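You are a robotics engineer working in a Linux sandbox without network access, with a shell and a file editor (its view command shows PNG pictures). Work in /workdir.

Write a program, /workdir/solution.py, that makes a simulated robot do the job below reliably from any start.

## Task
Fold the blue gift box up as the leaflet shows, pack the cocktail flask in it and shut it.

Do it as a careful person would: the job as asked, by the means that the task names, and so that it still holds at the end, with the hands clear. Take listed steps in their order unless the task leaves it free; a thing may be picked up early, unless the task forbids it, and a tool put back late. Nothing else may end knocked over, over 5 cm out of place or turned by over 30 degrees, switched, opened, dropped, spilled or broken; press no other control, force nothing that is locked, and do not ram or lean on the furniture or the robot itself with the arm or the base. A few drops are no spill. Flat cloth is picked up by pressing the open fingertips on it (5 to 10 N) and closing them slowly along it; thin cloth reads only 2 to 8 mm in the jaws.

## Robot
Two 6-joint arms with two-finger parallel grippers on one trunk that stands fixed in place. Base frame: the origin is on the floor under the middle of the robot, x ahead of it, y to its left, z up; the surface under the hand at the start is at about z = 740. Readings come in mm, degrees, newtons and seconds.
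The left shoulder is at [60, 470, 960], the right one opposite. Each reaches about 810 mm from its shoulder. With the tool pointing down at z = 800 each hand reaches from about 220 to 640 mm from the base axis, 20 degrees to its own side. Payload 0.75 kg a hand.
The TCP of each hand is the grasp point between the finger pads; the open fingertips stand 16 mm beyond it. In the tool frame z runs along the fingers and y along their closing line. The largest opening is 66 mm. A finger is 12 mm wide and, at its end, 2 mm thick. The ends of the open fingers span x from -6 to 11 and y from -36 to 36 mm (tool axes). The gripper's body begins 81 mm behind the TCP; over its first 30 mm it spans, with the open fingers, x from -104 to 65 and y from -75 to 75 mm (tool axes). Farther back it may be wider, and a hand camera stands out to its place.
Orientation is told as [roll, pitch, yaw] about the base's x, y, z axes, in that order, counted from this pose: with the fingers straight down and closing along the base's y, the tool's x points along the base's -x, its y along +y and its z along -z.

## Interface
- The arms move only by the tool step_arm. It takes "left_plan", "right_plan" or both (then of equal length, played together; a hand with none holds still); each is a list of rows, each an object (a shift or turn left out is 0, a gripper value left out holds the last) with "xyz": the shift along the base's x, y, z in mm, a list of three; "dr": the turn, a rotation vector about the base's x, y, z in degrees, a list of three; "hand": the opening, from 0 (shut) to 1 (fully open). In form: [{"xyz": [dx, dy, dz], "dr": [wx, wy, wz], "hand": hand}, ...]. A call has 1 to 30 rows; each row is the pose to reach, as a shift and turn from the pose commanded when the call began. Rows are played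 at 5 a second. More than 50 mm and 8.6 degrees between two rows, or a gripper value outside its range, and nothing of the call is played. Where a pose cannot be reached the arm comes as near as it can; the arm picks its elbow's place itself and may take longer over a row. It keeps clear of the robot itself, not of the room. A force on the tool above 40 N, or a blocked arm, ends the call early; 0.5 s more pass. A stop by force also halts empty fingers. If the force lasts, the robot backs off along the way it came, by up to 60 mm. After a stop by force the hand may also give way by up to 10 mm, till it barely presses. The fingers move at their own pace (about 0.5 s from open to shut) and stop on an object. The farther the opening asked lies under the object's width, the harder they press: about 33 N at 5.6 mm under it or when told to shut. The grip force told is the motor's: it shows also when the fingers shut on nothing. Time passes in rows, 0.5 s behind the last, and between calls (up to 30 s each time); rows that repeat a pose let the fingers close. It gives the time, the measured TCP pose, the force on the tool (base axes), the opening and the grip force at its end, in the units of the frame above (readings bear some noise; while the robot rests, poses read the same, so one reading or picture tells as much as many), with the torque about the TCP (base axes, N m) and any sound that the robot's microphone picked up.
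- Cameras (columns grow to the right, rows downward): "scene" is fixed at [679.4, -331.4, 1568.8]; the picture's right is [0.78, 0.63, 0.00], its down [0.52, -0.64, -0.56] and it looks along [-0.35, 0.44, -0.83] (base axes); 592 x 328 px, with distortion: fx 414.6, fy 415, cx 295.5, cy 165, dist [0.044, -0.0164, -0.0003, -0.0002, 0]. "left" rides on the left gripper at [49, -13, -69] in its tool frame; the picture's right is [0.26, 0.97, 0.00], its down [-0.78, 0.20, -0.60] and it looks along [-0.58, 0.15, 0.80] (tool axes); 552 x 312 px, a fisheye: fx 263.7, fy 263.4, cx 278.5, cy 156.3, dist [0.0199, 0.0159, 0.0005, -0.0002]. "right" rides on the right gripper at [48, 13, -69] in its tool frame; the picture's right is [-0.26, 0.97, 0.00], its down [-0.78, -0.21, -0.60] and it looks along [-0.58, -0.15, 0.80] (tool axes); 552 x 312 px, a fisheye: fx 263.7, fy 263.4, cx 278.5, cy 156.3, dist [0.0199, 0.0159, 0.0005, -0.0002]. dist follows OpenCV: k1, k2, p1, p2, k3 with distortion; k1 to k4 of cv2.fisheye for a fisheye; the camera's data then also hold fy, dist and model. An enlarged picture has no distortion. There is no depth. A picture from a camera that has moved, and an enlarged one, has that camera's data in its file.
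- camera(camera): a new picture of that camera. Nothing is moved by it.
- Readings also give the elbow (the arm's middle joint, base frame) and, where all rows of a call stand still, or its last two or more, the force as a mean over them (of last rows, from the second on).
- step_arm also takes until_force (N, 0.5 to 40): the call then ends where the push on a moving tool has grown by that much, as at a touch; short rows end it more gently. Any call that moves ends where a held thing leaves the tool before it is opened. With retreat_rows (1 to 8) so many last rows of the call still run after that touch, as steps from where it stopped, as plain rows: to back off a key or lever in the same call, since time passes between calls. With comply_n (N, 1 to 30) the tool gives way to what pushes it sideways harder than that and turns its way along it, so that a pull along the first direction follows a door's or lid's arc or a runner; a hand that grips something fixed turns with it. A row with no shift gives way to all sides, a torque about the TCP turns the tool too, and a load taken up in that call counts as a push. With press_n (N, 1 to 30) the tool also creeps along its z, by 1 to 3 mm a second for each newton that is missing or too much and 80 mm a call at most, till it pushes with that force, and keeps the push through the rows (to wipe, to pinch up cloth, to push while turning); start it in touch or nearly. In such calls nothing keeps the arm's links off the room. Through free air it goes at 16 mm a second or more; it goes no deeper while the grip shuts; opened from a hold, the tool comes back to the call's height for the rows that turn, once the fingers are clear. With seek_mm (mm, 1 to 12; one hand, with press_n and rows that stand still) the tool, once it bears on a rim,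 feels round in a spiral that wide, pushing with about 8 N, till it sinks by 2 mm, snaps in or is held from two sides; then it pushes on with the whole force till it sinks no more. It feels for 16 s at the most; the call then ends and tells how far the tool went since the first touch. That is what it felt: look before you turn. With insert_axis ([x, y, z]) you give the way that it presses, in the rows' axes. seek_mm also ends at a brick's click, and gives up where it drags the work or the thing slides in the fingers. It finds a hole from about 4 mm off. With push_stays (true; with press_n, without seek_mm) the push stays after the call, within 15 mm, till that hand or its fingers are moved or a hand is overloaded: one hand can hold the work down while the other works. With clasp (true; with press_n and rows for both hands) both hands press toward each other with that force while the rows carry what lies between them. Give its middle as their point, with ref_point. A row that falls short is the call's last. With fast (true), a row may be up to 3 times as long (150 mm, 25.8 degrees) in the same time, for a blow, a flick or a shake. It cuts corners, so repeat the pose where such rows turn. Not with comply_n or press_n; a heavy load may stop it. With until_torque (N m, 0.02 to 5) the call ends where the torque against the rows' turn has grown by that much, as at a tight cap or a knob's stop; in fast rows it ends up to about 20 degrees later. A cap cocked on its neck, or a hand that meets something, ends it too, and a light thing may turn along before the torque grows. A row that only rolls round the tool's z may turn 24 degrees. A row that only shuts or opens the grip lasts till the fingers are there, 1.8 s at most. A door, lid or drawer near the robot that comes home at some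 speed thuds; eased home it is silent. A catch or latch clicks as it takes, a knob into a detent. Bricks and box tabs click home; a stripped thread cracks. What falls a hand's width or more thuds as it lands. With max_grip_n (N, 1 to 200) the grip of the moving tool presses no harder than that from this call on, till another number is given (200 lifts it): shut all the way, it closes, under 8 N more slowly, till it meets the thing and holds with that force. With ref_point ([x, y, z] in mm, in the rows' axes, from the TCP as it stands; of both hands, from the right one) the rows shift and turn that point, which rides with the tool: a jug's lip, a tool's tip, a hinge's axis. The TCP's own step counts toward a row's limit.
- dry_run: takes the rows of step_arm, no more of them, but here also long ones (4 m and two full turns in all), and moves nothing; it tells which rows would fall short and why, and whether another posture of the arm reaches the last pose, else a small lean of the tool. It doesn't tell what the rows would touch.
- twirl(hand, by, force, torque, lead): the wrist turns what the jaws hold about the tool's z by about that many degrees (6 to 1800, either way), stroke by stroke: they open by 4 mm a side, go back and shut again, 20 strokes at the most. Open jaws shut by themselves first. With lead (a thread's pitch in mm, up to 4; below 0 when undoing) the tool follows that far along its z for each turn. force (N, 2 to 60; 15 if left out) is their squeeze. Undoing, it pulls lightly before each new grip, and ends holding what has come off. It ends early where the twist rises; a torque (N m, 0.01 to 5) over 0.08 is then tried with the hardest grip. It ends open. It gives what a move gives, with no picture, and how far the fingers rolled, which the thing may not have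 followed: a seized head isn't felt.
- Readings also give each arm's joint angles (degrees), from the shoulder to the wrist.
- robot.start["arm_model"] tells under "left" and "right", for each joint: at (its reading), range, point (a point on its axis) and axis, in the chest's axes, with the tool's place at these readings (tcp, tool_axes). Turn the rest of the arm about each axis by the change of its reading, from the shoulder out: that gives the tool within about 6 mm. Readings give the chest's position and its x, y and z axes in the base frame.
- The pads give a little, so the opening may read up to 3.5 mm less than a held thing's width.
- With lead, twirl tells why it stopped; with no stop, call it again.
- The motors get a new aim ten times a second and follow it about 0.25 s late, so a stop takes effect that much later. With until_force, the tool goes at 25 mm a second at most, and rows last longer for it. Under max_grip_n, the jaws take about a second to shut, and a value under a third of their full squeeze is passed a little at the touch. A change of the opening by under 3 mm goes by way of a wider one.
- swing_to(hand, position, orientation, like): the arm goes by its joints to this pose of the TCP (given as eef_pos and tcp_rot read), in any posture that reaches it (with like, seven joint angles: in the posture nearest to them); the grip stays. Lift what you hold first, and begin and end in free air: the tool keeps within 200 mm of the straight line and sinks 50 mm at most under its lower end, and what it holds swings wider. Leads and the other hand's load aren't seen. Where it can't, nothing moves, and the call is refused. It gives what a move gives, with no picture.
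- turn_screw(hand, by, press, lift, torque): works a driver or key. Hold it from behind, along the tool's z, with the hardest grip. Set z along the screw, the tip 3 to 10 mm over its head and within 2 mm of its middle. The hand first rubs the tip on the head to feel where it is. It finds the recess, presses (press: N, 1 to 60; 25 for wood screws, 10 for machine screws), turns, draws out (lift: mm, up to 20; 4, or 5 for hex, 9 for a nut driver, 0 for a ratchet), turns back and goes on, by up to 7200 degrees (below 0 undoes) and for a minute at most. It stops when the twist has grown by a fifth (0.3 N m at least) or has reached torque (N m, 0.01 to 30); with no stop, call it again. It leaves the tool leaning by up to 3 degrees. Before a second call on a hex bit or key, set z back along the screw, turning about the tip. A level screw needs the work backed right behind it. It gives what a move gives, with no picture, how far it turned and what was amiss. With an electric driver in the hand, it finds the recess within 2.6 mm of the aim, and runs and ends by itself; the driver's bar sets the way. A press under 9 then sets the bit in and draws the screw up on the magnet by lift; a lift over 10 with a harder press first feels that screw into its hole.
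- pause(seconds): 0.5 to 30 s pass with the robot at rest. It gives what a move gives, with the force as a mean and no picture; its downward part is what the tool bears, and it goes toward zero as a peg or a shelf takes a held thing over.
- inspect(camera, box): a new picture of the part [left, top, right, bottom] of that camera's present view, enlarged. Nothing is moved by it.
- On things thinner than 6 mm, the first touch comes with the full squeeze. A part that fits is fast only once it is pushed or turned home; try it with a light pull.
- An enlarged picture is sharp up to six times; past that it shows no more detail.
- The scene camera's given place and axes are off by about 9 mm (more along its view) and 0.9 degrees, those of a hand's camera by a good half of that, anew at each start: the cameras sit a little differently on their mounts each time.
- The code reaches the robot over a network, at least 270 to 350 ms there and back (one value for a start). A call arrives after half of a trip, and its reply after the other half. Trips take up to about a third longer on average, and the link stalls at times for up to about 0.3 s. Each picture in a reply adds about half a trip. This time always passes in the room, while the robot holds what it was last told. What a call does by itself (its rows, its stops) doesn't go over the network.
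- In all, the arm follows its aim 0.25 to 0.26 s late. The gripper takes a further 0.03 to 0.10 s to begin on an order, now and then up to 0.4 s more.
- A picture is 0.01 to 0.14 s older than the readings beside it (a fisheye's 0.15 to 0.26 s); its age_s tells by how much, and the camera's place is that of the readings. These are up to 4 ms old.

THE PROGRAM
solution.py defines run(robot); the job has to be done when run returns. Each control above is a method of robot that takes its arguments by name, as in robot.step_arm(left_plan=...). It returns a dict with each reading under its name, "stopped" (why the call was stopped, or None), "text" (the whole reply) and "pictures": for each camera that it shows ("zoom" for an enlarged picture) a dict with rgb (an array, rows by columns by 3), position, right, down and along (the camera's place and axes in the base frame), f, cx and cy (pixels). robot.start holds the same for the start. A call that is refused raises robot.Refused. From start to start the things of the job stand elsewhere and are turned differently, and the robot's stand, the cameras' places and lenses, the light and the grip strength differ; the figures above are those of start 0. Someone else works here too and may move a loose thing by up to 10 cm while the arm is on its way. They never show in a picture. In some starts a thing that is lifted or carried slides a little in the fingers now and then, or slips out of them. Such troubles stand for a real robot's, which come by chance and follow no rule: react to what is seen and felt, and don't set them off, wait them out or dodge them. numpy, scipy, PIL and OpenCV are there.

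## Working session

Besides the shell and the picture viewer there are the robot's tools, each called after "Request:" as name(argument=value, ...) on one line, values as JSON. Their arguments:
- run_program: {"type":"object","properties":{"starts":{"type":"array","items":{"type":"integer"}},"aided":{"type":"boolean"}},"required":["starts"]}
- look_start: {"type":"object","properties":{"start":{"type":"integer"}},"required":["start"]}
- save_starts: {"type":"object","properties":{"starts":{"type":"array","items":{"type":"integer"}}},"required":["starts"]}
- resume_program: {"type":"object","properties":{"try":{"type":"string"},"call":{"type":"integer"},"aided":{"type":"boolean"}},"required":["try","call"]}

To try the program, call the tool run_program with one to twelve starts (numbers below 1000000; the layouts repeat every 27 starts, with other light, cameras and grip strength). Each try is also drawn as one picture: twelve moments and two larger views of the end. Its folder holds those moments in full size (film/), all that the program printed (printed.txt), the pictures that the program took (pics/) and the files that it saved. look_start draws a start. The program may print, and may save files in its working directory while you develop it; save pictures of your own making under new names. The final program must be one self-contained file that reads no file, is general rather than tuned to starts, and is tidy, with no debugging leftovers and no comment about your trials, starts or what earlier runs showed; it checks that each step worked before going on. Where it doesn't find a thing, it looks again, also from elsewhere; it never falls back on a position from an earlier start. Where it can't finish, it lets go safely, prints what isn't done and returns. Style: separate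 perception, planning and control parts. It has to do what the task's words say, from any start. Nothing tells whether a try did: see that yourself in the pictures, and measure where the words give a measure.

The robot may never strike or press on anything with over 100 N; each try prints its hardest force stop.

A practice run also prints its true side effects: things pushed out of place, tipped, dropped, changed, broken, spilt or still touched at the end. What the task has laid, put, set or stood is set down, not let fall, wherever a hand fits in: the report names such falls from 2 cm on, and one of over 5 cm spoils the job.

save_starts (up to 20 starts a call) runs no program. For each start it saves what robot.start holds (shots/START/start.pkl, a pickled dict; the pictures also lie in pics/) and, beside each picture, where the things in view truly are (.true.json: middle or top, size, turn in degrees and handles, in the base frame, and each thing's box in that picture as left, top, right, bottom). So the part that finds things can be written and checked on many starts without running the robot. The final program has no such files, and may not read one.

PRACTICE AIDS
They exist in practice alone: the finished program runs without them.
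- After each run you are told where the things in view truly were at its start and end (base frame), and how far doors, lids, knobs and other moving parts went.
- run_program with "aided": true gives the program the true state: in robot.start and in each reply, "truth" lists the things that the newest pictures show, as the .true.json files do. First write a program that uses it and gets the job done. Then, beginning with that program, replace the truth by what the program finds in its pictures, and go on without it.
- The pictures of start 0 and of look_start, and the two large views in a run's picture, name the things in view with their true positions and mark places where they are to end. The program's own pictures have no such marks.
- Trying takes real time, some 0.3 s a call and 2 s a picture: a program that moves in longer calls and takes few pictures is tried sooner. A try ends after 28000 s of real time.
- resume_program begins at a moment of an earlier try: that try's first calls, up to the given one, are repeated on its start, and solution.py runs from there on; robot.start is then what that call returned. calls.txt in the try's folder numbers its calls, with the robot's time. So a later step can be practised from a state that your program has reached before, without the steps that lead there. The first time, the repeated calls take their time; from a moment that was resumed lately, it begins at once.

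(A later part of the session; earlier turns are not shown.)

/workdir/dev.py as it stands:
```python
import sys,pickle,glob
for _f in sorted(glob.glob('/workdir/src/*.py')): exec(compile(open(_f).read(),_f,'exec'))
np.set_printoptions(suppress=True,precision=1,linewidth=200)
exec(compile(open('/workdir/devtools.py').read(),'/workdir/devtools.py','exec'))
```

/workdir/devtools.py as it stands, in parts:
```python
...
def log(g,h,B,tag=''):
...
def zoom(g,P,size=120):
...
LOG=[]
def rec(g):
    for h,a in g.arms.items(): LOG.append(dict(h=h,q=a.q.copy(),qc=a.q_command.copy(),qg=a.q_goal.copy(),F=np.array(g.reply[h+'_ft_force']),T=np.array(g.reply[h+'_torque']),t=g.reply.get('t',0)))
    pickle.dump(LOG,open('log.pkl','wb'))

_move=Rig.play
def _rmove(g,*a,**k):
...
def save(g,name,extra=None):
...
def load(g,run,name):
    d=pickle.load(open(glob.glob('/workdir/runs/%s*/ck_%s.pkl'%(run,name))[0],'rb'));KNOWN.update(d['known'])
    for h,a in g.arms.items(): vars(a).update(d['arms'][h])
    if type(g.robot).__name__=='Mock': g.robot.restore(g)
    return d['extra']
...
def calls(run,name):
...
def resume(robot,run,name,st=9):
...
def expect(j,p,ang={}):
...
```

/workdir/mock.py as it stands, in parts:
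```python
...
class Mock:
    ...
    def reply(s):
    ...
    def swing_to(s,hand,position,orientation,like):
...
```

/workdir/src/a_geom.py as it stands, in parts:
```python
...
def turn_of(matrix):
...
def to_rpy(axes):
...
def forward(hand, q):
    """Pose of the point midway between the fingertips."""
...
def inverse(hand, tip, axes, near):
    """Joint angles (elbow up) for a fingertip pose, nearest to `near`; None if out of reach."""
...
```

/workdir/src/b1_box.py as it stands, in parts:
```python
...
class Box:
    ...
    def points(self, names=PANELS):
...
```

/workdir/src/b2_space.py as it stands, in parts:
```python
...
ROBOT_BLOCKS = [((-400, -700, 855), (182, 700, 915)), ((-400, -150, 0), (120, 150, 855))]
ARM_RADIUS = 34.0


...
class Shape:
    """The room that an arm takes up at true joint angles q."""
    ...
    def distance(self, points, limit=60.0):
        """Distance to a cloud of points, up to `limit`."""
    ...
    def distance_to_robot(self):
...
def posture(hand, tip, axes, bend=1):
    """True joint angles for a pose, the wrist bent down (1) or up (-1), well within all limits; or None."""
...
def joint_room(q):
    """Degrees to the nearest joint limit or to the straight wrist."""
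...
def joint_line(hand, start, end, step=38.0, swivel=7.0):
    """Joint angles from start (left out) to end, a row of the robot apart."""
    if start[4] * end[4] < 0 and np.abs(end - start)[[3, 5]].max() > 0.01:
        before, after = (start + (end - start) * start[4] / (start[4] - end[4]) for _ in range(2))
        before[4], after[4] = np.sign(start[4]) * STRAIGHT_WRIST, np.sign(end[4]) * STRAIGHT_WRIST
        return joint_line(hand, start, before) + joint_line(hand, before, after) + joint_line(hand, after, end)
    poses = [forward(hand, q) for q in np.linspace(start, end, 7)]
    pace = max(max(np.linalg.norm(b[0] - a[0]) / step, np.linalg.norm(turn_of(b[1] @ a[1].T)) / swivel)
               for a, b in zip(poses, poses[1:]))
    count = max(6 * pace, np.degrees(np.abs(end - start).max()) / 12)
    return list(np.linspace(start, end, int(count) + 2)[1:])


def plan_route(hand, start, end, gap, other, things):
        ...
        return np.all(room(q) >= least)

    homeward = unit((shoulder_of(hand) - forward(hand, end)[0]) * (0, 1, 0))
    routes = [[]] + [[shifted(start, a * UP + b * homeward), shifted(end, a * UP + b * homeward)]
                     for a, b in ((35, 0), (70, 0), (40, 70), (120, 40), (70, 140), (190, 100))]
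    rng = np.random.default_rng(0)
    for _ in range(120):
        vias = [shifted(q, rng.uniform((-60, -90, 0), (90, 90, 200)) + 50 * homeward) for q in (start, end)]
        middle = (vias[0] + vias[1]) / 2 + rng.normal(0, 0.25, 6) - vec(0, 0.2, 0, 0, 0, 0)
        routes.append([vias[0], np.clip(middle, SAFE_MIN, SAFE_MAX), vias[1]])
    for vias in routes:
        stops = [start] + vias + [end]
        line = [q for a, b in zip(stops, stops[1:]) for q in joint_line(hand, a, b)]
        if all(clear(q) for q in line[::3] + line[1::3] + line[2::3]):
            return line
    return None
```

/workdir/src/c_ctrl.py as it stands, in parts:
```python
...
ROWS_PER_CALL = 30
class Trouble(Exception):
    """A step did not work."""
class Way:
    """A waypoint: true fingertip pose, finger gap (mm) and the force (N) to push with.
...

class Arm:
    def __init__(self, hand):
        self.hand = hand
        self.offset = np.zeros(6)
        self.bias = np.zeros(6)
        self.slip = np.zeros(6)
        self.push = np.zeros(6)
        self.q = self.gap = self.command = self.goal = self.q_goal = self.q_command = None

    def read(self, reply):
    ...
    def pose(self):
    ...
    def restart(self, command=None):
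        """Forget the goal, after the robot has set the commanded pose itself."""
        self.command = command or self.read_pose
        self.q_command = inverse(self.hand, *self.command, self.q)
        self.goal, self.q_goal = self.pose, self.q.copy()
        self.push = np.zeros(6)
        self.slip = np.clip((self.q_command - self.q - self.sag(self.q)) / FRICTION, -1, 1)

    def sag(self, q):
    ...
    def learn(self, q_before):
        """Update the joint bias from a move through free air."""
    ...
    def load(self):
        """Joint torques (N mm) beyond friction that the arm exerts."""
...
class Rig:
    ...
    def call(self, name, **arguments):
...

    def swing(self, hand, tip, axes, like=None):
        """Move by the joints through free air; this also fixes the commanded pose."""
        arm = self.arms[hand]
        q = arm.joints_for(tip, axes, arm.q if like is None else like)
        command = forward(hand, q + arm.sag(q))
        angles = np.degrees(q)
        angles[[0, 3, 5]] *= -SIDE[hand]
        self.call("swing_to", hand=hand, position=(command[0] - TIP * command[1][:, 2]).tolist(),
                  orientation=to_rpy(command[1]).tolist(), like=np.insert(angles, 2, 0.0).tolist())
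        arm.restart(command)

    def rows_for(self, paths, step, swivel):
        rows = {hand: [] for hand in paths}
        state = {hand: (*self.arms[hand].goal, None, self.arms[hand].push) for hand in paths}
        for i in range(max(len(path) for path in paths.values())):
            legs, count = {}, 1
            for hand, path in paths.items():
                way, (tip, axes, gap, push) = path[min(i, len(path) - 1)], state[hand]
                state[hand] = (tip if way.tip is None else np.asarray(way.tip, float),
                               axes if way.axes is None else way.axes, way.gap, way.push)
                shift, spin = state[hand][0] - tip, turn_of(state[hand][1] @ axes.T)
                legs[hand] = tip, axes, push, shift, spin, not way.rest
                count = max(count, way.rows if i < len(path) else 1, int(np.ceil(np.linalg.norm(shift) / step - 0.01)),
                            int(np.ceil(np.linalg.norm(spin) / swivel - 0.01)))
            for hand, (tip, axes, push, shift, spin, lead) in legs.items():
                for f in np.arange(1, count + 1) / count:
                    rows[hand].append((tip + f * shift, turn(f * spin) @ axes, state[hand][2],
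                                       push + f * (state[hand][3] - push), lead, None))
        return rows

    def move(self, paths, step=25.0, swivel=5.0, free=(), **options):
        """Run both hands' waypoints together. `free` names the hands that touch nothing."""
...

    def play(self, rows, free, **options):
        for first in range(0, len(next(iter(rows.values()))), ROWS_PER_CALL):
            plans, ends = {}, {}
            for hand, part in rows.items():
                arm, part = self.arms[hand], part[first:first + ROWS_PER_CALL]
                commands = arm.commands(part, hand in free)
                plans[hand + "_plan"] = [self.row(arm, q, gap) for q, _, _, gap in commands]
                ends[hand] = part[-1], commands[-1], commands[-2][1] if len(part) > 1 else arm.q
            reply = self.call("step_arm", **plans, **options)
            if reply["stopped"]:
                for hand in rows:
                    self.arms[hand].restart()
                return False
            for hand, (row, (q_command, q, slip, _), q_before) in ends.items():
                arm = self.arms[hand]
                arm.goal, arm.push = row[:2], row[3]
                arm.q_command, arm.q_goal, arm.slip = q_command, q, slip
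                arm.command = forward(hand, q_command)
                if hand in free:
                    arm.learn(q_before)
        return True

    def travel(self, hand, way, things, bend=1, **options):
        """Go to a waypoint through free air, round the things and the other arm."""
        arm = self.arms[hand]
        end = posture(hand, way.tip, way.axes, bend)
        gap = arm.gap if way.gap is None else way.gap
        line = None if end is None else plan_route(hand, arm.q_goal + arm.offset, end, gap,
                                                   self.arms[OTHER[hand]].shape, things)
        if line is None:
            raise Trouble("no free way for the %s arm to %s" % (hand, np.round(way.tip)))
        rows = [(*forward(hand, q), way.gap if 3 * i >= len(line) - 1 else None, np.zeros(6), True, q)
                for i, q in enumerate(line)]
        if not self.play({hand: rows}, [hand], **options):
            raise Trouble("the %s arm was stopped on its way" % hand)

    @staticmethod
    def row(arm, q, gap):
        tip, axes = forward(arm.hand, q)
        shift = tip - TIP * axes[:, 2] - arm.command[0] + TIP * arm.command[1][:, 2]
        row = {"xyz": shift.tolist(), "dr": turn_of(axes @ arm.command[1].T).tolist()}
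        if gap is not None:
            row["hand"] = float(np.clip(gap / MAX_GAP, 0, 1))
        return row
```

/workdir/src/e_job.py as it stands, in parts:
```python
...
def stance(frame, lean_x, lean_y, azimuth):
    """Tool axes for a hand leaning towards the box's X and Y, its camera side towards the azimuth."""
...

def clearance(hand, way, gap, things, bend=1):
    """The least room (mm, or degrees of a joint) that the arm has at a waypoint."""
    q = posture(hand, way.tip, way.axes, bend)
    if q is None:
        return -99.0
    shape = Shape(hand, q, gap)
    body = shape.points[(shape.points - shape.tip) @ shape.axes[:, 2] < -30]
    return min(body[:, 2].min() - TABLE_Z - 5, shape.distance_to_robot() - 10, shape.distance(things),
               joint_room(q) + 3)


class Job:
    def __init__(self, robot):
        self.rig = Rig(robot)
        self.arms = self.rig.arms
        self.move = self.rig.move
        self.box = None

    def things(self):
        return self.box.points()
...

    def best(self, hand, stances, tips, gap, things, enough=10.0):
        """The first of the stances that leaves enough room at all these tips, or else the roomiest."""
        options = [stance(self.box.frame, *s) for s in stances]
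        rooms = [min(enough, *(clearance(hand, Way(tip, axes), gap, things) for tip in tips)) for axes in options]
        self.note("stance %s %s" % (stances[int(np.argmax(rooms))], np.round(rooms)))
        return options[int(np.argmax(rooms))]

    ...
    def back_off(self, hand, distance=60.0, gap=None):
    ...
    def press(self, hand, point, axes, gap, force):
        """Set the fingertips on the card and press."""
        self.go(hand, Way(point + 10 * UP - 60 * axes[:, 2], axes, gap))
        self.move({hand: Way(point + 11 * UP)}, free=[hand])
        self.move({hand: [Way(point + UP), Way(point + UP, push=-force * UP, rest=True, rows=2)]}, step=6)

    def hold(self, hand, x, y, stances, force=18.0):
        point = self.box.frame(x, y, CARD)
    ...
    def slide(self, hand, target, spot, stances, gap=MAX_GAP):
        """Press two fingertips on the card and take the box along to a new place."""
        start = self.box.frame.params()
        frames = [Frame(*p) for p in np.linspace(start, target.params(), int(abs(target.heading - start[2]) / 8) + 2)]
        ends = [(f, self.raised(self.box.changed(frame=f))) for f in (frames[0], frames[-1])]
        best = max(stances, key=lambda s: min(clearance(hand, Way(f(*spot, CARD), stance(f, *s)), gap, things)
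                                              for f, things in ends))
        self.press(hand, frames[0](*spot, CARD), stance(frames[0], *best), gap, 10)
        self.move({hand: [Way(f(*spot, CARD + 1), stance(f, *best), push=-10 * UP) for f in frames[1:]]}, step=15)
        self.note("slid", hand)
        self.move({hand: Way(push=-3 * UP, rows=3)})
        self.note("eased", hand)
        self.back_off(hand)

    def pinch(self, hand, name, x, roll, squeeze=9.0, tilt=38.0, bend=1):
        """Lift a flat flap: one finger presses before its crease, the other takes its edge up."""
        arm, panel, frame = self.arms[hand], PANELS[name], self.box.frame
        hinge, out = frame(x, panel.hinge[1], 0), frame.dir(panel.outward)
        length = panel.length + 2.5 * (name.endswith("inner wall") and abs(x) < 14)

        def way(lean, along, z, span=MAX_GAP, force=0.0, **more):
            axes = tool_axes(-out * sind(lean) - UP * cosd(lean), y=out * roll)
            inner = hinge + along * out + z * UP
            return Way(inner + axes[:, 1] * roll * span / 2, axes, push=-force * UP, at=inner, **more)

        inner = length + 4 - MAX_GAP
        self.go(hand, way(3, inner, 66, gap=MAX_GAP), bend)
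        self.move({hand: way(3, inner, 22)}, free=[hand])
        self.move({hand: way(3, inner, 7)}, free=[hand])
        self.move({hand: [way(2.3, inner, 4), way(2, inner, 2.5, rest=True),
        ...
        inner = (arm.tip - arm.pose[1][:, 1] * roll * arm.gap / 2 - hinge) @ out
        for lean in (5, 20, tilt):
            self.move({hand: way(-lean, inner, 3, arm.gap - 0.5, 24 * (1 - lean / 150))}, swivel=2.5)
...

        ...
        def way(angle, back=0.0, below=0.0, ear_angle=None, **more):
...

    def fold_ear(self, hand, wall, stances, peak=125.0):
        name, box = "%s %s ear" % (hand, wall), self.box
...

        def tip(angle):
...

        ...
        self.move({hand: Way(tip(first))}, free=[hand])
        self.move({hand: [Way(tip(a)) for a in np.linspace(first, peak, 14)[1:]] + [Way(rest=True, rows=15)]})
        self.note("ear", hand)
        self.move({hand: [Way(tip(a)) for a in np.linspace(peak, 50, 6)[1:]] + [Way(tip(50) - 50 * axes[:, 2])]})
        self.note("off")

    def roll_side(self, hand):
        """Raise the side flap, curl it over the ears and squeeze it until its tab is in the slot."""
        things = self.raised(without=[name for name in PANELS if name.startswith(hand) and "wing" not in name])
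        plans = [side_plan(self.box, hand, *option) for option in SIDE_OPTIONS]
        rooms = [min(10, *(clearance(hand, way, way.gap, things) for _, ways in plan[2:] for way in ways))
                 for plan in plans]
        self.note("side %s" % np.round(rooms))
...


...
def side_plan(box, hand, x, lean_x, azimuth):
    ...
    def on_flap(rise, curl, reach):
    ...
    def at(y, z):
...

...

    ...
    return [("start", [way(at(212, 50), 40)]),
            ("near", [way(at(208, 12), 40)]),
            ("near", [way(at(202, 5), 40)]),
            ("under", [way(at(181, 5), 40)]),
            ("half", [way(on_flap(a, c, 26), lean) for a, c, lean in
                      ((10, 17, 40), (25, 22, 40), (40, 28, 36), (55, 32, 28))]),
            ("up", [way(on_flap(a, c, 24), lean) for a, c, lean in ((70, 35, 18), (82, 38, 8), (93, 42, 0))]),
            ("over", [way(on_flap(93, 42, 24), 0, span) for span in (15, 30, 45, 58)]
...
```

```bash
cd /workdir; python3 - <<'E'
exec(open('dev.py').read())
for l in pickle.load(open('runs/039_start9/log.pkl','rb')):
    if l['h']=='left':
        a,b=forward('left',l['q']),forward('left',l['qc'])
        print(l['t'],np.degrees(l['q']).round(),'qc-q',np.degrees(l['qc']-l['q']),'qc-qg',np.degrees(l['qc']-l['qg']),turn_of(b[1]@a[1].T),l['F'])
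E
cat runs/039_start9/calls.txt | tail -27 | head -14
```

```text
307.1 [-30.  26. 101.  -1.  53. 162.] qc-q [-0.7 -0.3  0.1  1.4 -1.8 -0.8] qc-qg [-0.3 -0.3 -0.2 -0.1 -1.   1.3] [-0.  -2.3 -0.7] [ 2.3 -0.4 -3.5]
308.3 [-30.  32. 103.  -0.  46. 162.] qc-q [-0.9  1.3  0.3  1.4 -1.7 -1.5] qc-qg [-0.6  1.3  0.8  0.8 -1.9  0. ] [ 0.7 -0.6 -0.4] [ 0.5 -0.8  2.3]
309.4 [-30.  34. 103.   0.  44. 161.] qc-q [-0.8  1.4 -0.6  1.5 -1.8 -1.5] qc-qg [-0.9  1.3 -0.3  1.5 -1.8 -1.3] [ 0.4 -1.3 -0.4] [-5.5  1.9  2.7]
311.2 [-30.  34. 103.   2.  43. 160.] qc-q [-0.6  3.4  0.6  2.  -0.8 -1.2] qc-qg [-0.6  3.1  1.1  2.3 -1.4 -1.2] [ 2.7  2.  -0.9] [-2.9  1.3 22.4]
317.9 [-31.  34. 103.   2.  43. 159.] qc-q [-0.3  3.3  0.8  1.9 -0.9 -0.9] qc-qg [-0.6  3.1  1.1  2.3 -1.4 -1.2] [ 2.7  2.  -0.8] [ 0.3 -1.9 23.1]
320.0 [-34.  35. 100.  11.  48. 150.] qc-q [-0.9  3.9  0.3  1.6 -0.9 -1.9] qc-qg [-0.8  3.8  0.7  1.5 -1.3 -1.4] [ 2.6  1.9 -0.3] [-5.3  4.8 28.2]
322.1 [-40.  39.  93.  24.  60. 136.] qc-q [-1.4  3.9 -0.2  0.6 -0.9 -1.9] qc-qg [-0.8  3.5  0.5 -0.2 -1.9 -1.3] [ 1.9  1.4 -0.3] [-5.4  7.  27.1]
326.6 [-41.  32.  91.  22.  66. 139.] qc-q [ 0.1 -1.1  0.3 -0.1  0.2  0.2] qc-qg [-0.5 -0.2  0.3  1.4 -1.7 -1. ] [-0.4 -0.3  0. ] [ 7.6 -6.3 -3.3]
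334.8 [-41.  32.  92.  22.  66. 139.] qc-q [ 0.1 -0.9  0.1  0.   0.3  0.2] qc-qg [-0.5 -0.2  0.3  1.4 -1.7 -1. ] [-0.2 -0.4 -0.1] [ 5.1 -5.6 -3.1]
336.3 [-41.  32.  92.  22.  66. 139.] qc-q [ 0.  -0.8  0.1  0.1  0.3  0.2] qc-qg [-0.5 -0.2  0.3  1.4 -1.7 -1. ] [-0.2 -0.4 -0.1] [ 4.9 -5.  -3.7]
338.0 [-41.  32.  92.  22.  66. 139.] qc-q [ 0.  -0.8  0.1  0.1  0.3  0.2] qc-qg [-0.5 -0.2  0.3  1.4 -1.7 -1. ] [-0.2 -0.3 -0.1] [ 4.  -4.5 -1.7]
345.2 [-12.  27. 122. -74.  35.  54.] qc-q [ 0.8 -0.6  1.7 -6.2 -0.4  7.2] qc-qg [-0.5 -0.1  0.4  0.9 -1.6 -1.4] [-1.3 -2.8  0.8] [ 7.7 -1.6 -5.2]
346.8 [-12.  33. 122. -89.  35.  70.] qc-q [ 0.5  0.9  0.8 -5.5  0.7  6.9] qc-qg [ 0.2  1.1  0.7 -4.7 -0.7  4.1] [-0.9 -2.2  0.1] [-4.2  0.9  4.2]
347.9 [-13.  34. 122. -92.  35.  74.] qc-q [ 0.4  1.2  0.7 -5.2  1.5  6.7] qc-qg [ 0.4  1.   0.7 -5.2  0.4  6.4] [-1.4 -1.9 -0.3] [-4.1  2.1  5.9]
349.3 [-14.  34. 122. -95.  35.  75.] qc-q [-1.5  1.2  0.4 -5.6  1.   6.2] qc-qg [ 0.4  1.1  0.7 -5.2  0.9  6.2] [-1.2 -1.9 -1.3] [-6.9 10.2  8.7]
352.6 [-30.  22. 116. -49.  23.  18.] qc-q [-0.6 -1.4  1.3 -6.2 -2.1  7. ] qc-qg [ 0.4 -0.5  0.6 -4.8  0.7  6.2] [-1.6 -3.1 -0.7] [0.4 0.7 0. ]
354.8 [-49.  31.  94.  19.  46. -49.] qc-q [-0.  -0.4  1.7  1.3 -3.1 -1. ] qc-qg [ 0.4  0.9  0.6 -4.5  1.   6.2] [-1.3 -1.5 -0.6] [-4.3  5.5  1.8]
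357.5 [-47.  32.  97.  20.  42. -50.] qc-q [-0.1 -0.4  2.3  1.4 -3.7 -1.2] qc-qg [ 0.4  0.9  0.9 -4.5  0.7  6.2] [-1.3 -1.2 -0.8] [-0.2  0.1  4.5]
359.4 [-47.  35.  96.  20.  40. -51.] qc-q [-0.6 -0.4  2.1  2.1 -3.6 -2.4] qc-qg [ 0.4  0.9  0.6 -4.5  1.   6.2] [-1.5 -1.7 -0.7] [-4.   6.5  2.5]
361.1 [-47.  37.  97.  22.  37. -53.] qc-q [-0.1  0.3  2.3  2.3 -3.7 -2.2] qc-qg [ 0.7  0.9  1.4 -4.5  0.7  6.2] [-0.8 -1.  -0.7] [-1.6  1.8 13.5]
363.6 [-47.  37.  98.  22.  35. -54.] qc-q [ 0.8 -1.6  2.9  2.5 -2.9 -0.4] qc-qg [ 0.7 -0.7  1.4 -4.5  0.7  6.6] [-0.4 -1.6 -1.4] [  9.7 -13.7  -0.6]
366.8 [-49.  27. 102.  19.  43. -51.] qc-q [-0.2 -2.1  2.6  1.6 -3.2 -1.1] qc-qg [ 0.4 -0.6  1.3 -4.8  1.   6.6] [-1.9 -2.1 -0.9] [ 6.8 -6.3 -4.8]
86 297.1 s step_arm
87 304.1 s step_arm
88 307.1 s step_arm
89 308.3 s step_arm
90 309.4 s step_arm
91 311.2 s step_arm
92 317.9 s step_arm
93 320.0 s step_arm
94 322.1 s step_arm
95 324.4 s step_arm
96 326.6 s step_arm
97 333.6 s step_arm
98 334.8 s step_arm
99 336.3 s step_arm
```

```bash
cd /workdir
python3 - <<'E'
s=open('src/c_ctrl.py').read()
s=s.replace('''        self.command = command or self.read_pose
''','''        self.sure = command is not None
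        self.command = command or self.read_pose
''')
s=s.replace("                if hand in free:\n","                if hand in free and arm.sure:\n")
s=s.replace('''        arm = self.arms[hand]
        end = posture(''','''        arm = self.arms[hand]
        if not arm.sure:
            self.swing(hand, *arm.pose)
        end = posture(''')
s=s.replace('''    def travel(self''','''    def insist(self, hand, target, holder=None, times=2, most=10.0):
        """Aim beyond a target by as much as the soft joints of both arms fall short of it."""
        arm, aim = self.arms[hand], self.arms[hand].goal[0]
        for _ in range(times):
            miss = target - arm.tip + (0 if holder is None else (self.arms[holder].tip - self.arms[holder].seat))
            aim = aim + miss * min(1, most / (np.linalg.norm(miss) + 1e-6))
            self.move({hand: Way(aim, rows=2)})

    def travel(self''')
s=s.replace("self.q_goal = self.q_command = None","self.q_goal = self.q_command = self.seat = None\n        self.sure = False")
open('src/c_ctrl.py','w').write(s)
s=open('src/e_job.py').read()
s=s.replace('''rest=True, rows=2)]}, step=6)
''','''rest=True, rows=2)]}, step=6)
        self.arms[hand].seat = self.arms[hand].tip
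''')
s=s.replace(''' + [Way(rest=True, rows=15)]})
        self.note("ear", hand)
''','''})
        self.note("ear", hand)
        self.rig.insist(hand, tip(peak), OTHER[hand])
        self.move({hand: Way(rest=True, rows=12)})
        self.note("ear", hand)
''').replace("peak=125.0","peak=140.0")
s=s.replace('''            ("near", [way(at(208, 12), 40)]),
            ("near", [way(at(202, 5), 40)]),
            ("under", [way(at(181, 5), 40)]),
            ("half", [way(on_flap(a, c, 26), lean) for a, c, lean in
                      ((10, 17, 40), (25, 22, 40), (40, 28, 36), (55, 32, 28))]),
''','''            ("near", [way(at(202, 10), 40)]),
            ("under", [way(at(172, 8), 40)]),
            ("half", [way(on_flap(a, c, 22), lean) for a, c, lean in
                      ((10, 30, 40), (25, 30, 40), (40, 32, 36), (55, 34, 28))]),
''').replace("on_flap(a, c, 24), lean) for a, c, lean in ((70, 35","on_flap(a, c, 22), lean) for a, c, lean in ((70, 36")
s=s.replace("for lean in (5, 20, tilt):","for lean in (5, 25, tilt):")
open('src/e_job.py','w').write(s)
s=open('devtools.py').read()
s=s.replace("vars(a).update(d['arms'][h])","a.sure=True;vars(a).update(d['arms'][h])")
s=s.replace("def rec(g):\n","def rec(g):\n    open('texts.txt','a').write('%s\\n'%[l for l in g.reply['text'].split('\\n') if not l.startswith(('left_','right_','chest'))][:6])\n")
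open('devtools.py','w').write(s)
E
cat > solution.py <<'E'
exec(open('/workdir/dev.py').read())
def run(robot):
    j=resume(robot,'038','front');g=j.rig;expect(j,(420,87,-4),{'back wall':76,'front wall':84,'left back ear':-20,'left front ear':-6})
    j.pinch(L,'left inner wall',-20,-1,tilt=55);expect(j,None,{'left inner wall':15,'left wall top':15});save(g,'pinch')
    j.hold(R,0,-115,[(0,-30,a) for a in(-90,180,90)]);j.look()
    j.fold_ear(L,'front',[(lx,ly,a) for lx,ly in((0,15),(-10,25)) for a in(30,90,135,180,-90)]);expect(j,None,{'left front ear':70})
    j.fold_ear(L,'back',[(-7,53,-10)]);expect(j,None,{'left back ear':70})
    j.back_off(R);save(g,'lefts')
    j.hold(R,0,-35,[(lx,ly,a) for lx in(-10,0) for ly in(-30,-40) for a in(0,-90,90,180)]);j.look();save(g,'hold')
    j.roll_side(L);save(g,'side');zoom(g,j.box.frame(0,60,30),130)
E
python3 mock.py 9 2>&1 | cut -c1-110| grep -v "e\[" ; python3 -c "
exec(open('dev.py').read());print(calls('038','front'))"
```

```text
Traceback (most recent call last):
  File "/workdir/mock.py", line 49, in <module>
    m=Mock(st);runpy.run_path(sys.argv[2] if len(sys.argv)>2 else '/workdir/solution.py')['run'](m);print('MOC
               ~~~~~~~~~~~~~~~~~~~~~~~~~~~~~~~~~~~~~~~~~~~~~~~~~~~~~~~~~~~~~~~~~~~~~~~~~~~~~~~~~^^^
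  File "/workdir/solution.py", line 4, in run
    j.pinch(L,'left inner wall',-20,-1,tilt=55);expect(j,None,{'left inner wall':15,'left wall top':15});save(
    ~~~~~~~^^^^^^^^^^^^^^^^^^^^^^^^^^^^^^^^^^^^
  File "/workdir/src/e_job.py", line 89, in pinch
    self.go(hand, way(3, inner, 66, gap=MAX_GAP), bend)
    ~~~~~~~^^^^^^^^^^^^^^^^^^^^^^^^^^^^^^^^^^^^^^^^^^^^
  File "/workdir/src/e_job.py", line 43, in go
    self.rig.travel(hand, way, self.things(), bend, max_grip_n=200)
    ~~~~~~~~~~~~~~~^^^^^^^^^^^^^^^^^^^^^^^^^^^^^^^^^^^^^^^^^^^^^^^^
  File "/workdir/src/c_ctrl.py", line 203, in travel
    if not self.play({hand: rows}, [hand], **options):
           ~~~~~~~~~^^^^^^^^^^^^^^^^^^^^^^^^^^^^^^^^^
  File "/workdir/devtools.py", line 30, in _rmove
    r=_move(g,*a,**k)
  File "/workdir/src/c_ctrl.py", line 168, in play
    reply = self.call("step_arm", **plans, **options)
  File "/workdir/src/c_ctrl.py", line 123, in call
    return self.take(getattr(self.robot, name)(**arguments))
                     ~~~~~~~~~~~~~~~~~~~~~~~~~^^^^^^^^^^^^^
  File "/workdir/mock.py", line 28, in step_arm
    if np.linalg.norm(d-last[h][0])>50*m or np.linalg.norm(turn_of(T@last[h][1].T))>8.6*m: raise s.Refused('ro
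                                                                                           ^^^^^^^^^^^^^^^^^^^
Mock.Refused: row too long left 3
['61 216.4 s step_arm\n']
```

```bash
cd /workdir; python3 - <<'E'
s=open('src/c_ctrl.py').read()
i=s.index("    def play(");k=s.index("    def insist(")
s=s[:i]+'''    def play(self, rows, free, **options):
        """Send rows to the robot; False if it stopped on the way."""
        arms = [self.arms[hand] for hand in rows]
        commands = [arm.commands(rows[arm.hand], arm.hand in free) for arm in arms]
        steps, last = [], [arm.q_command for arm in arms]
        for row in zip(*commands):
            count = max(rows_between(arm.hand, q, c[0]) for arm, q, c in zip(arms, last, row))
            steps += [[(q + (c[0] - q) * k / count, c[3]) for q, c in zip(last, row)] for k in range(1, count + 1)]
            last = [c[0] for c in row]
        before = [c[-2][1] if len(c) > 1 else arm.q for arm, c in zip(arms, commands)]
        for first in range(0, len(steps), ROWS_PER_CALL):
            part = steps[first:first + ROWS_PER_CALL]
            plans = {arm.hand + "_plan": [self.row(arm, *step[i]) for step in part] for i, arm in enumerate(arms)}
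            if self.call("step_arm", **plans, **options)["stopped"]:
                for arm in arms:
                    arm.restart()
                return False
            for arm, (q, _) in zip(arms, part[-1]):
                arm.q_command, arm.command = q, forward(arm.hand, q)
        for arm, path, q_before in zip(arms, commands, before):
            arm.goal, arm.push = rows[arm.hand][-1][:2], rows[arm.hand][-1][3]
            arm.q_goal, arm.slip = path[-1][1:3]
            if arm.hand in free and arm.sure:
                arm.learn(q_before)
        return True

'''+s[k:]
s=s.replace('''class Arm:
''','''def rows_between(hand, first, second):
    """How many rows the robot needs from one set of joint angles to another."""
    (a, a_axes), (b, b_axes) = forward(hand, first), forward(hand, second)
    return 1 + int(max(np.linalg.norm(b - a) / 46.0, np.linalg.norm(turn_of(b_axes @ a_axes.T)) / 8.3))


class Arm:
''',1)
open('src/c_ctrl.py','w').write(s)
E
python3 mock.py 9 2>&1 | cut -c1-110| grep -v "e\["
```

```text
let go  bw=76 fw=84 lbe=-20 lfe=-6 box 420 87 741 h-4 t0 
== pinch t=25.0
stance (0, -30, -90) [10. 10. 10.]  bw=76 fw=84 lbe=-20 lfe=-6 liw=15 lwt=15 box 420 87 741 h-4 t0 
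stance (0, 15, -90) [  4.   7.   6.   3.   7. -99.   1.  -1.   2.   1.]  bw=76 fw=84 lbe=-20 lfe=-6 liw=15 lwt
off  bw=76 fw=84 lbe=-20 lfe=-6 liw=15 lwt=15 box 420 87 741 h-4 t0 
stance (-7, 53, -10) [3.]  bw=76 fw=84 lbe=-20 lfe=70 liw=15 lwt=15 box 420 87 741 h-4 t0 
off  bw=76 fw=84 lbe=-20 lfe=70 liw=15 lwt=15 box 420 87 741 h-4 t0 
== lefts t=74.9
stance (-10, -30, 0) [ 10.  10.  10. -12. -99.   6.   6. -15.   1.  -3.  -3. -19. -99.  -6.  -6. -16.]  bw=76 
== hold t=81.6
side [-99.   7. -99. -99.   3. -99.   6.]  bw=76 fw=84 lbe=70 lfe=70 liw=15 lwt=15 box 420 87 741 h-4 t0 
Traceback (most recent call last):
  File "/workdir/mock.py", line 49, in <module>
    m=Mock(st);runpy.run_path(sys.argv[2] if len(sys.argv)>2 else '/workdir/solution.py')['run'](m);print('MOC
               ~~~~~~~~~~~~~~~~~~~~~~~~~~~~~~~~~~~~~~~~~~~~~~~~~~~~~~~~~~~~~~~~~~~~~~~~~~~~~~~~~^^^
  File "/workdir/solution.py", line 10, in run
    j.roll_side(L);save(g,'side');zoom(g,j.box.frame(0,60,30),130)
    ~~~~~~~~~~~^^^
  File "/workdir/src/e_job.py", line 167, in roll_side
    self.move({hand: ways}, step=10, free=[hand] * (name == "near"))
    ~~~~~~~~~^^^^^^^^^^^^^^^^^^^^^^^^^^^^^^^^^^^^^^^^^^^^^^^^^^^^^^^
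  File "/workdir/src/c_ctrl.py", line 164, in move
    return self.play(self.rows_for(paths, step, swivel), free, **options)
           ~~~~~~~~~^^^^^^^^^^^^^^^^^^^^^^^^^^^^^^^^^^^^^^^^^^^^^^^^^^^^^
  File "/workdir/devtools.py", line 30, in _rmove
    r=_move(g,*a,**k)
  File "/workdir/src/c_ctrl.py", line 169, in play
    commands = [arm.commands(rows[arm.hand], arm.hand in free) for arm in arms]
                ~~~~~~~~~~~~^^^^^^^^^^^^^^^^^^^^^^^^^^^^^^^^^^
  File "/workdir/src/c_ctrl.py", line 90, in commands
    q = self.joints_for(tip, axes, last) if joints is None else joints - self.offset
        ~~~~~~~~~~~~~~~^^^^^^^^^^^^^^^^^
  File "/workdir/src/c_ctrl.py", line 83, in joints_for
    raise Trouble("the %s arm cannot reach %s" % (self.hand, np.round(tip)))
<run_path>.Trouble: the left arm cannot reach [428. 203. 814.]
```

```bash
cd /workdir; python3 - <<'E'
s=open('src/e_job.py').read()
i=s.index("def clearance(");k=s.index("class Job")
s=s[:i]+'''def clearance(hand, ways, things, bend=1, enough=10.0):
    """The least room (mm, or degrees of a joint) that the arm has along the waypoints."""
    q, room = posture(hand, ways[0].tip, ways[0].axes, bend), enough
    for way in ways:
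        q = None if q is None else inverse(hand, way.tip, way.axes, q)
        if q is None or joint_room(q) < -3:
            return -99.0
        shape = Shape(hand, q, way.gap or 0)
        body = shape.points[(shape.points - shape.tip) @ shape.axes[:, 2] < -30]
        room = min(room, body[:, 2].min() - TABLE_Z - 3, shape.distance_to_robot() - 10, shape.distance(things),
                   joint_room(q) + 3)
    return room


'''+s[k:]
s=s.replace("[min(enough, *(clearance(hand, Way(tip, axes), gap, things) for tip in tips)) for axes in options]","[clearance(hand, [Way(tip, axes, gap) for tip in tips], things) for axes in options]").replace("gap, things, enough=10.0):\n        \"\"\"The first","gap, things):\n        \"\"\"The first")
s=s.replace("clearance(hand, Way(f(*spot, CARD), stance(f, *s)), gap, things)","clearance(hand, [Way(f(*spot, CARD), stance(f, *s), gap)], things)")
s=s.replace('''[min(10, *(clearance(hand, way, way.gap, things) for _, ways in plan[2:] for way in ways))
                 for plan in plans]''','''[clearance(hand, [way for _, ways in plan for way in ways], things) for plan in plans]''')
open('src/e_job.py','w').write(s)
E
python3 mock.py 9 2>&1 | cut -c1-110| grep -v "e\[" | tail -4
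```

```text
== hold t=81.6
side [-99. -99. -99. -99.   3. -99.   8.]  bw=76 fw=84 lbe=70 lfe=70 liw=15 lwt=15 box 420 87 741 h-4 t0 
== side t=108.2
MOCK done: 48 calls 108 s
```

Request:
resume_program(try="runs/038_start9", call=61, aided=true)

```text
start 9: the program crashed; ended at 223 s after 3 calls; force stops 0; side effects: none; picture: runs/040_start9/film.png
truly, at the start (base frame, mm): blue gift box middle [314.0, 98.0, 741.0], turned -86.0 degrees; cocktail flask middle [482.0, -138.0, 752.0], turned -127.0 degrees; blue gift box inside top [318.0, 98.0, 743.0], turned -86.0 degrees; blue gift box right inner wall middle [324.0, -73.0, 741.0], turned to 0.0 degrees (shut 90.0, open 0.0); blue gift box right wall top middle [322.0, -45.0, 741.0], turned to -0.0 degrees (shut 90.0, open 0.0); blue gift box right outer wall middle [321.0, -16.0, 741.0], turned to -0.0 degrees (shut 90.0, open 0.0); blue gift box left outer wall middle [307.0, 212.0, 741.0], turned to -0.0 degrees (shut 90.0, open 0.0); blue gift box right back ear middle [396.0, -5.0, 741.0], turned to 0.0 degrees (shut 90.0, open 0.0); blue gift box back wall middle [391.0, 102.0, 741.0], turned to -0.0 degrees (shut 90.0, open 0.0); blue gift box left back ear middle [382.0, 209.0, 741.0], turned to 0.0 degrees (shut 90.0, open 0.0); blue gift box left wall top middle [305.0, 240.0, 741.0], turned to -0.0 degrees (shut 90.0, open 0.0); blue gift box front wall middle [237.0, 93.0, 741.0], turned to 0.0 degrees (shut 90.0, open 0.0); blue gift box left front ear middle [231.0, 200.0, 741.0], turned to -0.0 degrees (shut 90.0, open 0.0); blue gift box right front ear middle [245.0, -14.0, 741.0], turned to -0.0 degrees (shut 90.0, open 0.0); blue gift box left inner wall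 middle [303.0, 268.0, 741.0], turned to 0.0 degrees (shut 90.0, open 0.0); blue gift box lid middle [466.0, 107.0, 741.0], turned to -0.0 degrees (shut 90.0, open 0.0)
truly, at the end (base frame, mm): blue gift box middle [420.0, 87.0, 742.0], turned -94.0 degrees; cocktail flask middle [482.0, -138.0, 752.0], turned -127.0 degrees; blue gift box inside top [424.0, 87.0, 743.0], turned -94.0 degrees; blue gift box left lid wing middle [502.0, 176.0, 840.0], turned to 0.2 degrees (shut 90.0, open 0.0); blue gift box left inner wall middle [432.0, 257.0, 743.0], turned to 0.2 degrees (shut 90.0, open 0.0); blue gift box left back ear middle [492.0, 188.0, 763.0], turned to -19.9 degrees (shut 90.0, open 0.0); blue gift box left wall top middle [430.0, 229.0, 742.0], turned to 0.5 degrees (shut 90.0, open 0.0); blue gift box left outer wall middle [428.0, 201.0, 742.0], turned to 0.9 degrees (shut 90.0, open 0.0); blue gift box left front ear middle [371.0, 198.0, 765.0], turned to -6.0 degrees (shut 90.0, open 0.0); leaflet middle [727.0, 219.0, 873.0], turned -95.0 degrees; blue gift box lid middle [495.0, 81.0, 839.0], turned to -0.4 degrees (shut 90.0, open 0.0); blue gift box tuck flap middle [513.0, 80.0, 909.0], turned to -0.0 degrees (shut 90.0, open 0.0); blue gift box back wall middle [477.0, 83.0, 766.0], turned to 76.1 degrees (shut 90.0, open 0.0); blue gift box right inner wall middle [407.0, -84.0, 742.0], turned to 0.0 degrees (shut 90.0, open 0.0); blue gift box front wall middle [365.0, 91.0, 767.0], turned to 83.7 degrees (shut 90.0, open 0.0); blue gift box right wall top middle [409.0, -56.0, 742.0], turned to 0.1 degrees (shut 90.0, open 0.0)
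truly, parts that move: blue gift box right inner wall turns from 90 (shut) to 0 (open) degrees: 0 at the start, 0 to 0 on the way, 0 at the end; blue gift box right wall top turns from 90 (shut) to 0 (open) degrees: -0 at the start, -0 to 0.1 on the way, 0.1 at the end; blue gift box right outer wall turns from 90 (shut) to 0 (open) degrees: -0 at the start, -0 to 0.2 on the way, 0 at the end; blue gift box left outer wall turns from 90 (shut) to 0 (open) degrees: -0 at the start, -0.3 to 4.5 on the way, 0.9 at the end; blue gift box right back ear turns from 90 (shut) to 0 (open) degrees: 0 at the start, -1.3 to 0 on the way, -1.2 at the end; blue gift box back wall turns from 90 (shut) to 0 (open) degrees: -0 at the start, -0 to 82 on the way, 76.1 at the end; blue gift box left back ear turns from 90 (shut) to 0 (open) degrees: 0 at the start, -19.9 to 0 on the way, -19.9 at the end; blue gift box left wall top turns from 90 (shut) to 0 (open) degrees: -0 at the start, -0.1 to 0.5 on the way, 0.5 at the end
Traceback (most recent call last):
  File "solution.py", line 4, in run
    j.pinch(L,'left inner wall',-20,-1,tilt=55);expect(j,None,{'left inner wall':15,'left wall top':15});save(g,'pinch')
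    ~~~~~~~^^^^^^^^^^^^^^^^^^^^^^^^^^^^^^^^^^^^
  File "/workdir/src/e_job.py", line 93, in pinch
    self.move({hand: way(3, inner, 22)}, free=[hand])
    ~~~~~~~~~^^^^^^^^^^^^^^^^^^^^^^^^^^^^^^^^^^^^^^^^
  File "/workdir/src/c_ctrl.py", line 164, in move
    return self.play(self.rows_for(paths, step, swivel), free, **options)
           ~~~~~~~~~^^^^^^^^^^^^^^^^^^^^^^^^^^^^^^^^^^^^^^^^^^^^^^^^^^^^^
  File "/workdir/devtools.py", line 30, in _rmove
    r=_move(g,*a,**k)
  File "/workdir/src/c_ctrl.py", line 179, in play
    if self.call("step_arm", **plans, **options)["stopped"]:
       ~~~~~~~~~^^^^^^^^^^^^^^^^^^^^^^^^^^^^^^^^
  File "/workdir/src/c_ctrl.py", line 129, in call
    return self.take(getattr(self.robot, name)(**arguments))
                     ~~~~~~~~~~~~~~~~~~~~~~~~~^^^^^^^^^^^^^
Refused: row 7 steps farther than a row can; nothing moved
```

```bash
cd /workdir; python3 - <<'E'
exec(open('dev.py').read())
print(np.degrees(pickle.load(open('runs/038_start9/ck_front.pkl','rb'))['arms']['left']['q']))
for l in pickle.load(open('runs/040_start9/log.pkl','rb')):
    if l['h']=='left': print(l['t'],np.degrees(l['q']).round(),np.degrees(l['qc']),l['F'])
E
cat runs/040_start9/texts.txt | cut -c1-900; tail -3 runs/040_start9/calls.txt; cat runs/038_start9/calls.txt | sed -n 50,56p
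```

```text
[ -5.8  29.4 133.   92.8 -59.7 -16.8]
222.2 [-20.  22. 117.  61.  -1.  56.] [-32.6  25.9 105.2  -2.5  49.7 157.1] [ 4.1 -0.5 -3.9]
['t: 222.2', "left hand out of reach, approached as far as the arm can: row 1 (row 1: the arm can't take that pose from this posture; short by 17.0 mm and 6.0 degrees)", "left joints allow a turn about the tool's z of: [180.0, -240.0]"]
61 216.4 s step_arm
62 221.2 s step_arm
63 222.2 s step_arm
50 155.3 s step_arm
51 157.7 s step_arm
52 164.7 s step_arm
53 165.9 s step_arm
54 167.1 s step_arm
55 168.4 s step_arm
56 170.3 s step_arm
```

```bash
cd /workdir
python3 - <<'E'
s=open('src/b2_space.py').read()
s=s.replace("before[4], after[4] = np.sign(start[4]) * STRAIGHT_WRIST, np.sign(end[4]) * STRAIGHT_WRIST","before[4], after[4] = np.sign(start[4]) * BENT_WRIST, np.sign(end[4]) * BENT_WRIST")
s=s.replace("ARM_RADIUS = 34.0","ARM_RADIUS = 34.0\nBENT_WRIST = np.radians(25)")
open('src/b2_space.py','w').write(s)
s=open('src/c_ctrl.py').read()
i=s.index("    def swing(");k=s.index("    def rows_for(")
s=s[:i]+'''    def swing(self, hand, joints):
        """Go by the joints, through free air, to true joint angles; this also fixes the commanded pose."""
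        arm = self.arms[hand]
        q = joints - arm.offset
        command = forward(hand, q + arm.sag(q))
        angles = np.degrees(q)
        angles[[0, 3, 5]] *= -SIDE[hand]
        self.call("swing_to", hand=hand, position=(command[0] - TIP * command[1][:, 2]).tolist(),
                  orientation=to_rpy(command[1]).tolist(), like=np.insert(angles, 2, 0.0).tolist())
        arm.restart(None if self.reply["stopped"] else command)

'''+s[k:]
s=s.replace("self.swing(hand, *arm.pose)","self.swing(hand, arm.q + arm.offset)")
s=s.replace('''            if self.call("step_arm", **plans, **options)["stopped"]:
''','''            reply = self.call("step_arm", **plans, **options)
            if reply["stopped"] or "out of reach" in reply["text"]:
''')
i=s.index("        rows = [(*forward(hand, q), way.gap if");k=s.index("    @staticmethod")
s=s[:i]+'''        if line[-1][4] * arm.q[4] < 0:
            straight = [i for i, q in enumerate(line) if abs(abs(q[4]) - BENT_WRIST) < 1e-6]
            self.follow(hand, line[:straight[0] + 1], None, **options)
            self.swing(hand, line[straight[-1]])
            line = line[straight[-1]:]
        self.follow(hand, line, way.gap, **options)

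    def follow(self, hand, line, gap, **options):
        rows = [(*forward(hand, q), gap if 3 * i >= len(line) - 1 else None, np.zeros(6), True, q)
                for i, q in enumerate(line)]
        if not self.play({hand: rows}, [hand], **options):
            raise Trouble("the %s arm was stopped on its way" % hand)

'''+s[k:]
open('src/c_ctrl.py','w').write(s)
s=open('src/b2_space.py').read()
s=s.replace("    if start[4] * end[4] < 0 and np.abs(end - start)[[3, 5]].max() > 0.01:","    if start[4] * end[4] < 0 and np.abs(end - start)[[0, 1, 2, 3, 5]].max() > 1e-9:")
s=s.replace("middle = (vias[0] + vias[1]) / 2 + rng.normal(0, 0.25, 6) - vec(0, 0.2, 0, 0, 0, 0)","middle = (vias[0] + vias[1]) / 2 + rng.normal(0, 0.25, 6) - vec(0, 0.2, 0, 0, 0, 0)\n        middle[4] = np.sign(end[4]) * max(middle[4] * np.sign(end[4]), 1.2 * BENT_WRIST)")
open('src/b2_space.py','w').write(s)
E
python3 mock.py 9 2>&1 | cut -c1-110| grep -v "e\[" | tail -4
```

```text
== hold t=82.8
side [-99. -99. -99. -99.   3. -99.   8.]  bw=76 fw=84 lbe=70 lfe=70 liw=15 lwt=15 box 420 87 741 h-4 t0 
== side t=109.4
MOCK done: 49 calls 109 s
```

Request:
resume_program(try="runs/038_start9", call=61, aided=true)

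```text
start 9: the program crashed; ended at 313 s after 36 calls; force stops 0; side effects: w box is still touched; w box left inner is still touched; picture: runs/041_start9/film.png
truly, at the start (base frame, mm): blue gift box middle [314.0, 98.0, 741.0], turned -86.0 degrees; cocktail flask middle [482.0, -138.0, 752.0], turned -127.0 degrees; blue gift box inside top [318.0, 98.0, 743.0], turned -86.0 degrees; blue gift box right inner wall middle [324.0, -73.0, 741.0], turned to 0.0 degrees (shut 90.0, open 0.0); blue gift box right wall top middle [322.0, -45.0, 741.0], turned to -0.0 degrees (shut 90.0, open 0.0); blue gift box right outer wall middle [321.0, -16.0, 741.0], turned to -0.0 degrees (shut 90.0, open 0.0); blue gift box left outer wall middle [307.0, 212.0, 741.0], turned to -0.0 degrees (shut 90.0, open 0.0); blue gift box right back ear middle [396.0, -5.0, 741.0], turned to 0.0 degrees (shut 90.0, open 0.0); blue gift box back wall middle [391.0, 102.0, 741.0], turned to -0.0 degrees (shut 90.0, open 0.0); blue gift box left back ear middle [382.0, 209.0, 741.0], turned to 0.0 degrees (shut 90.0, open 0.0); blue gift box left wall top middle [305.0, 240.0, 741.0], turned to -0.0 degrees (shut 90.0, open 0.0); blue gift box front wall middle [237.0, 93.0, 741.0], turned to 0.0 degrees (shut 90.0, open 0.0); blue gift box left front ear middle [231.0, 200.0, 741.0], turned to -0.0 degrees (shut 90.0, open 0.0); blue gift box right front ear middle [245.0, -14.0, 741.0], turned to -0.0 degrees (shut 90.0, open 0.0); blue gift box left inner wall middle [303.0, 268.0, 741.0], turned to 0.0 degrees (shut 90.0, open 0.0); blue gift box lid middle [466.0, 107.0, 741.0], turned to -0.0 degrees (shut 90.0, open 0.0)
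truly, at the end (base frame, mm): blue gift box middle [395.0, 51.0, 741.0], turned -86.0 degrees; cocktail flask middle [487.0, -140.0, 752.0], turned -125.0 degrees; blue gift box inside top [399.0, 51.0, 743.0], turned -86.0 degrees; blue gift box left inner wall middle [382.0, 219.0, 752.0], turned to 25.7 degrees (shut 90.0, open 0.0); blue gift box left wall top middle [384.0, 194.0, 741.0], turned to -0.6 degrees (shut 90.0, open 0.0); blue gift box right outer wall middle [404.0, -63.0, 741.0], turned to 0.0 degrees (shut 90.0, open 0.0); blue gift box right back ear middle [461.0, -51.0, 765.0], turned to -1.1 degrees (shut 90.0, open 0.0); blue gift box back wall middle [453.0, 56.0, 766.0], turned to 76.0 degrees (shut 90.0, open 0.0); blue gift box right front ear middle [346.0, -60.0, 765.0], turned to -1.4 degrees (shut 90.0, open 0.0); blue gift box front wall middle [338.0, 47.0, 766.0], turned to 77.4 degrees (shut 90.0, open 0.0); blue gift box left outer wall middle [386.0, 165.0, 741.0], turned to -0.0 degrees (shut 90.0, open 0.0); blue gift box right wall top middle [406.0, -91.0, 742.0], turned to 0.3 degrees (shut 90.0, open 0.0); blue gift box left front ear middle [352.0, 139.0, 770.0], turned to 73.2 degrees (shut 90.0, open 0.0); blue gift box right lid wing middle [479.0, -38.0, 840.0], turned to 0.1 degrees (shut 90.0, open 0.0); blue gift box right inner wall middle [408.0, -119.0, 742.0], turned to 0.3 degrees (shut 90.0, open 0.0); blue gift box left back ear middle [451.0, 162.0, 763.0], turned to -18.3 degrees (shut 90.0, open 0.0)
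truly, parts that move: blue gift box right inner wall turns from 90 (shut) to 0 (open) degrees: 0 at the start, 0 to 0.3 on the way, 0.3 at the end; blue gift box right wall top turns from 90 (shut) to 0 (open) degrees: -0 at the start, -0 to 1.8 on the way, 0.3 at the end; blue gift box right outer wall turns from 90 (shut) to 0 (open) degrees: -0 at the start, -0.1 to 2.7 on the way, 0 at the end; blue gift box left outer wall turns from 90 (shut) to 0 (open) degrees: -0 at the start, -13 to 0.9 on the way, -0 at the end; blue gift box right back ear turns from 90 (shut) to 0 (open) degrees: 0 at the start, -1.2 to 0 on the way, -1.1 at the end; blue gift box back wall turns from 90 (shut) to 0 (open) degrees: -0 at the start, -0 to 76.1 on the way, 76 at the end; blue gift box left back ear turns from 90 (shut) to 0 (open) degrees: 0 at the start, -20 to 0 on the way, -18.3 at the end; blue gift box left wall top turns from 90 (shut) to 0 (open) degrees: -0 at the start, -0.6 to 14 on the way, -0.6 at the end
e=-2 row=3 rwt=2 box 434 75 746 h-8 t3 
off  fw=78 lbe=-20 lfe=73 liw=27 rbe=-1 rfe=-1 rwt=1 box 427 73 741 h-4 t0 
stance (-7, 53, -10) [3.]  fw=78 lbe=-20 lfe=73 liw=27 rbe=-1 rfe=-1 rwt=1 box 427 73 741 h-4 t0 
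ear [83.2 85.8 30.9] e[ 2.4 13.8 -0.8] 0.9 F[-6.  4.  4.] g0.0 bw=76 lbe=-20 liw=27 rbe=-1 rfe=-1 box 394 58 741 h7 t0 
ear [84.9 74.6 33.2] e[ 4.3 14.4 -0.5] 1.2 F[ 4. -1. -2.] g0.0 bw=76 lbe=-17 liw=27 rbe=-1 rfe=-1 box 395 53 743 h5 t1 
off  bw=76 fw=78 lbe=-18 liw=27 rbe=-1 rfe=-1 box 394 53 741 h5 t0 
== lefts t=298.5
stance (-10, -30, 90) [  9.  10.  10. -12. -99.   6.   6. -14.   1.  -3.  -3. -19. -99.  -6.  -6. -16.]  bw=76 lbe=-18 liw=27 rbe=-1 rfe=-1 box 394 53 741 h5 t0 
== hold t=307.6
side [-99. -99. -99. -99. -99. -99. -99.]  bw=76 fw=78 lbe=-18 liw=27 rbe=-1 rfe=-1 box 394 53 741 h5 t0 
near [ -7.8 208.9   6.8] e[-7.9  6.7 -3.2] 1.6 F[-2.  2.  4.] g0.0 bw=76 fw=77 lfe=73 liw=27 rbe=-1 rfe=-1 box 394 53 741 h5 t0 
under [ -4.1 186.4   5.8] e[-0.2 12.8 -2.2] 1.7 F[-6. 12.  8.] g0.0 bw=76 fw=77 lbe=-18 lfe=73 liw=26 rbe=-1 rfe=-1 box 395 51 741 h5 t0 
Traceback (most recent call last):
  File "solution.py", line 10, in run
    j.roll_side(L);save(g,'side');zoom(g,j.box.frame(0,60,30),130)
    ~~~~~~~~~~~^^^
  File "/workdir/src/e_job.py", line 169, in roll_side
    self.move({hand: ways}, step=10, free=[hand] * (name == "near"))
    ~~~~~~~~~^^^^^^^^^^^^^^^^^^^^^^^^^^^^^^^^^^^^^^^^^^^^^^^^^^^^^^^
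  File "/workdir/src/c_ctrl.py", line 164, in move
    return self.play(self.rows_for(paths, step, swivel), free, **options)
           ~~~~~~~~~^^^^^^^^^^^^^^^^^^^^^^^^^^^^^^^^^^^^^^^^^^^^^^^^^^^^^
  File "/workdir/devtools.py", line 30, in _rmove
    r=_move(g,*a,**k)
  File "/workdir/src/c_ctrl.py", line 169, in play
    commands = [arm.commands(rows[arm.hand], arm.hand in free) for arm in arms]
                ~~~~~~~~~~~~^^^^^^^^^^^^^^^^^^^^^^^^^^^^^^^^^^
  File "/workdir/src/c_ctrl.py", line 90, in commands
    q = self.joints_for(tip, axes, last) if joints is None else joints - self.offset
        ~~~~~~~~~~~~~~~^^^^^^^^^^^^^^^^^
  File "/workdir/src/c_ctrl.py", line 83, in joints_for
    raise Trouble("the %s arm cannot reach %s" % (self.hand, np.round(tip)))
<run_path>.Trouble: the left arm cannot reach [382. 175. 812.]
```

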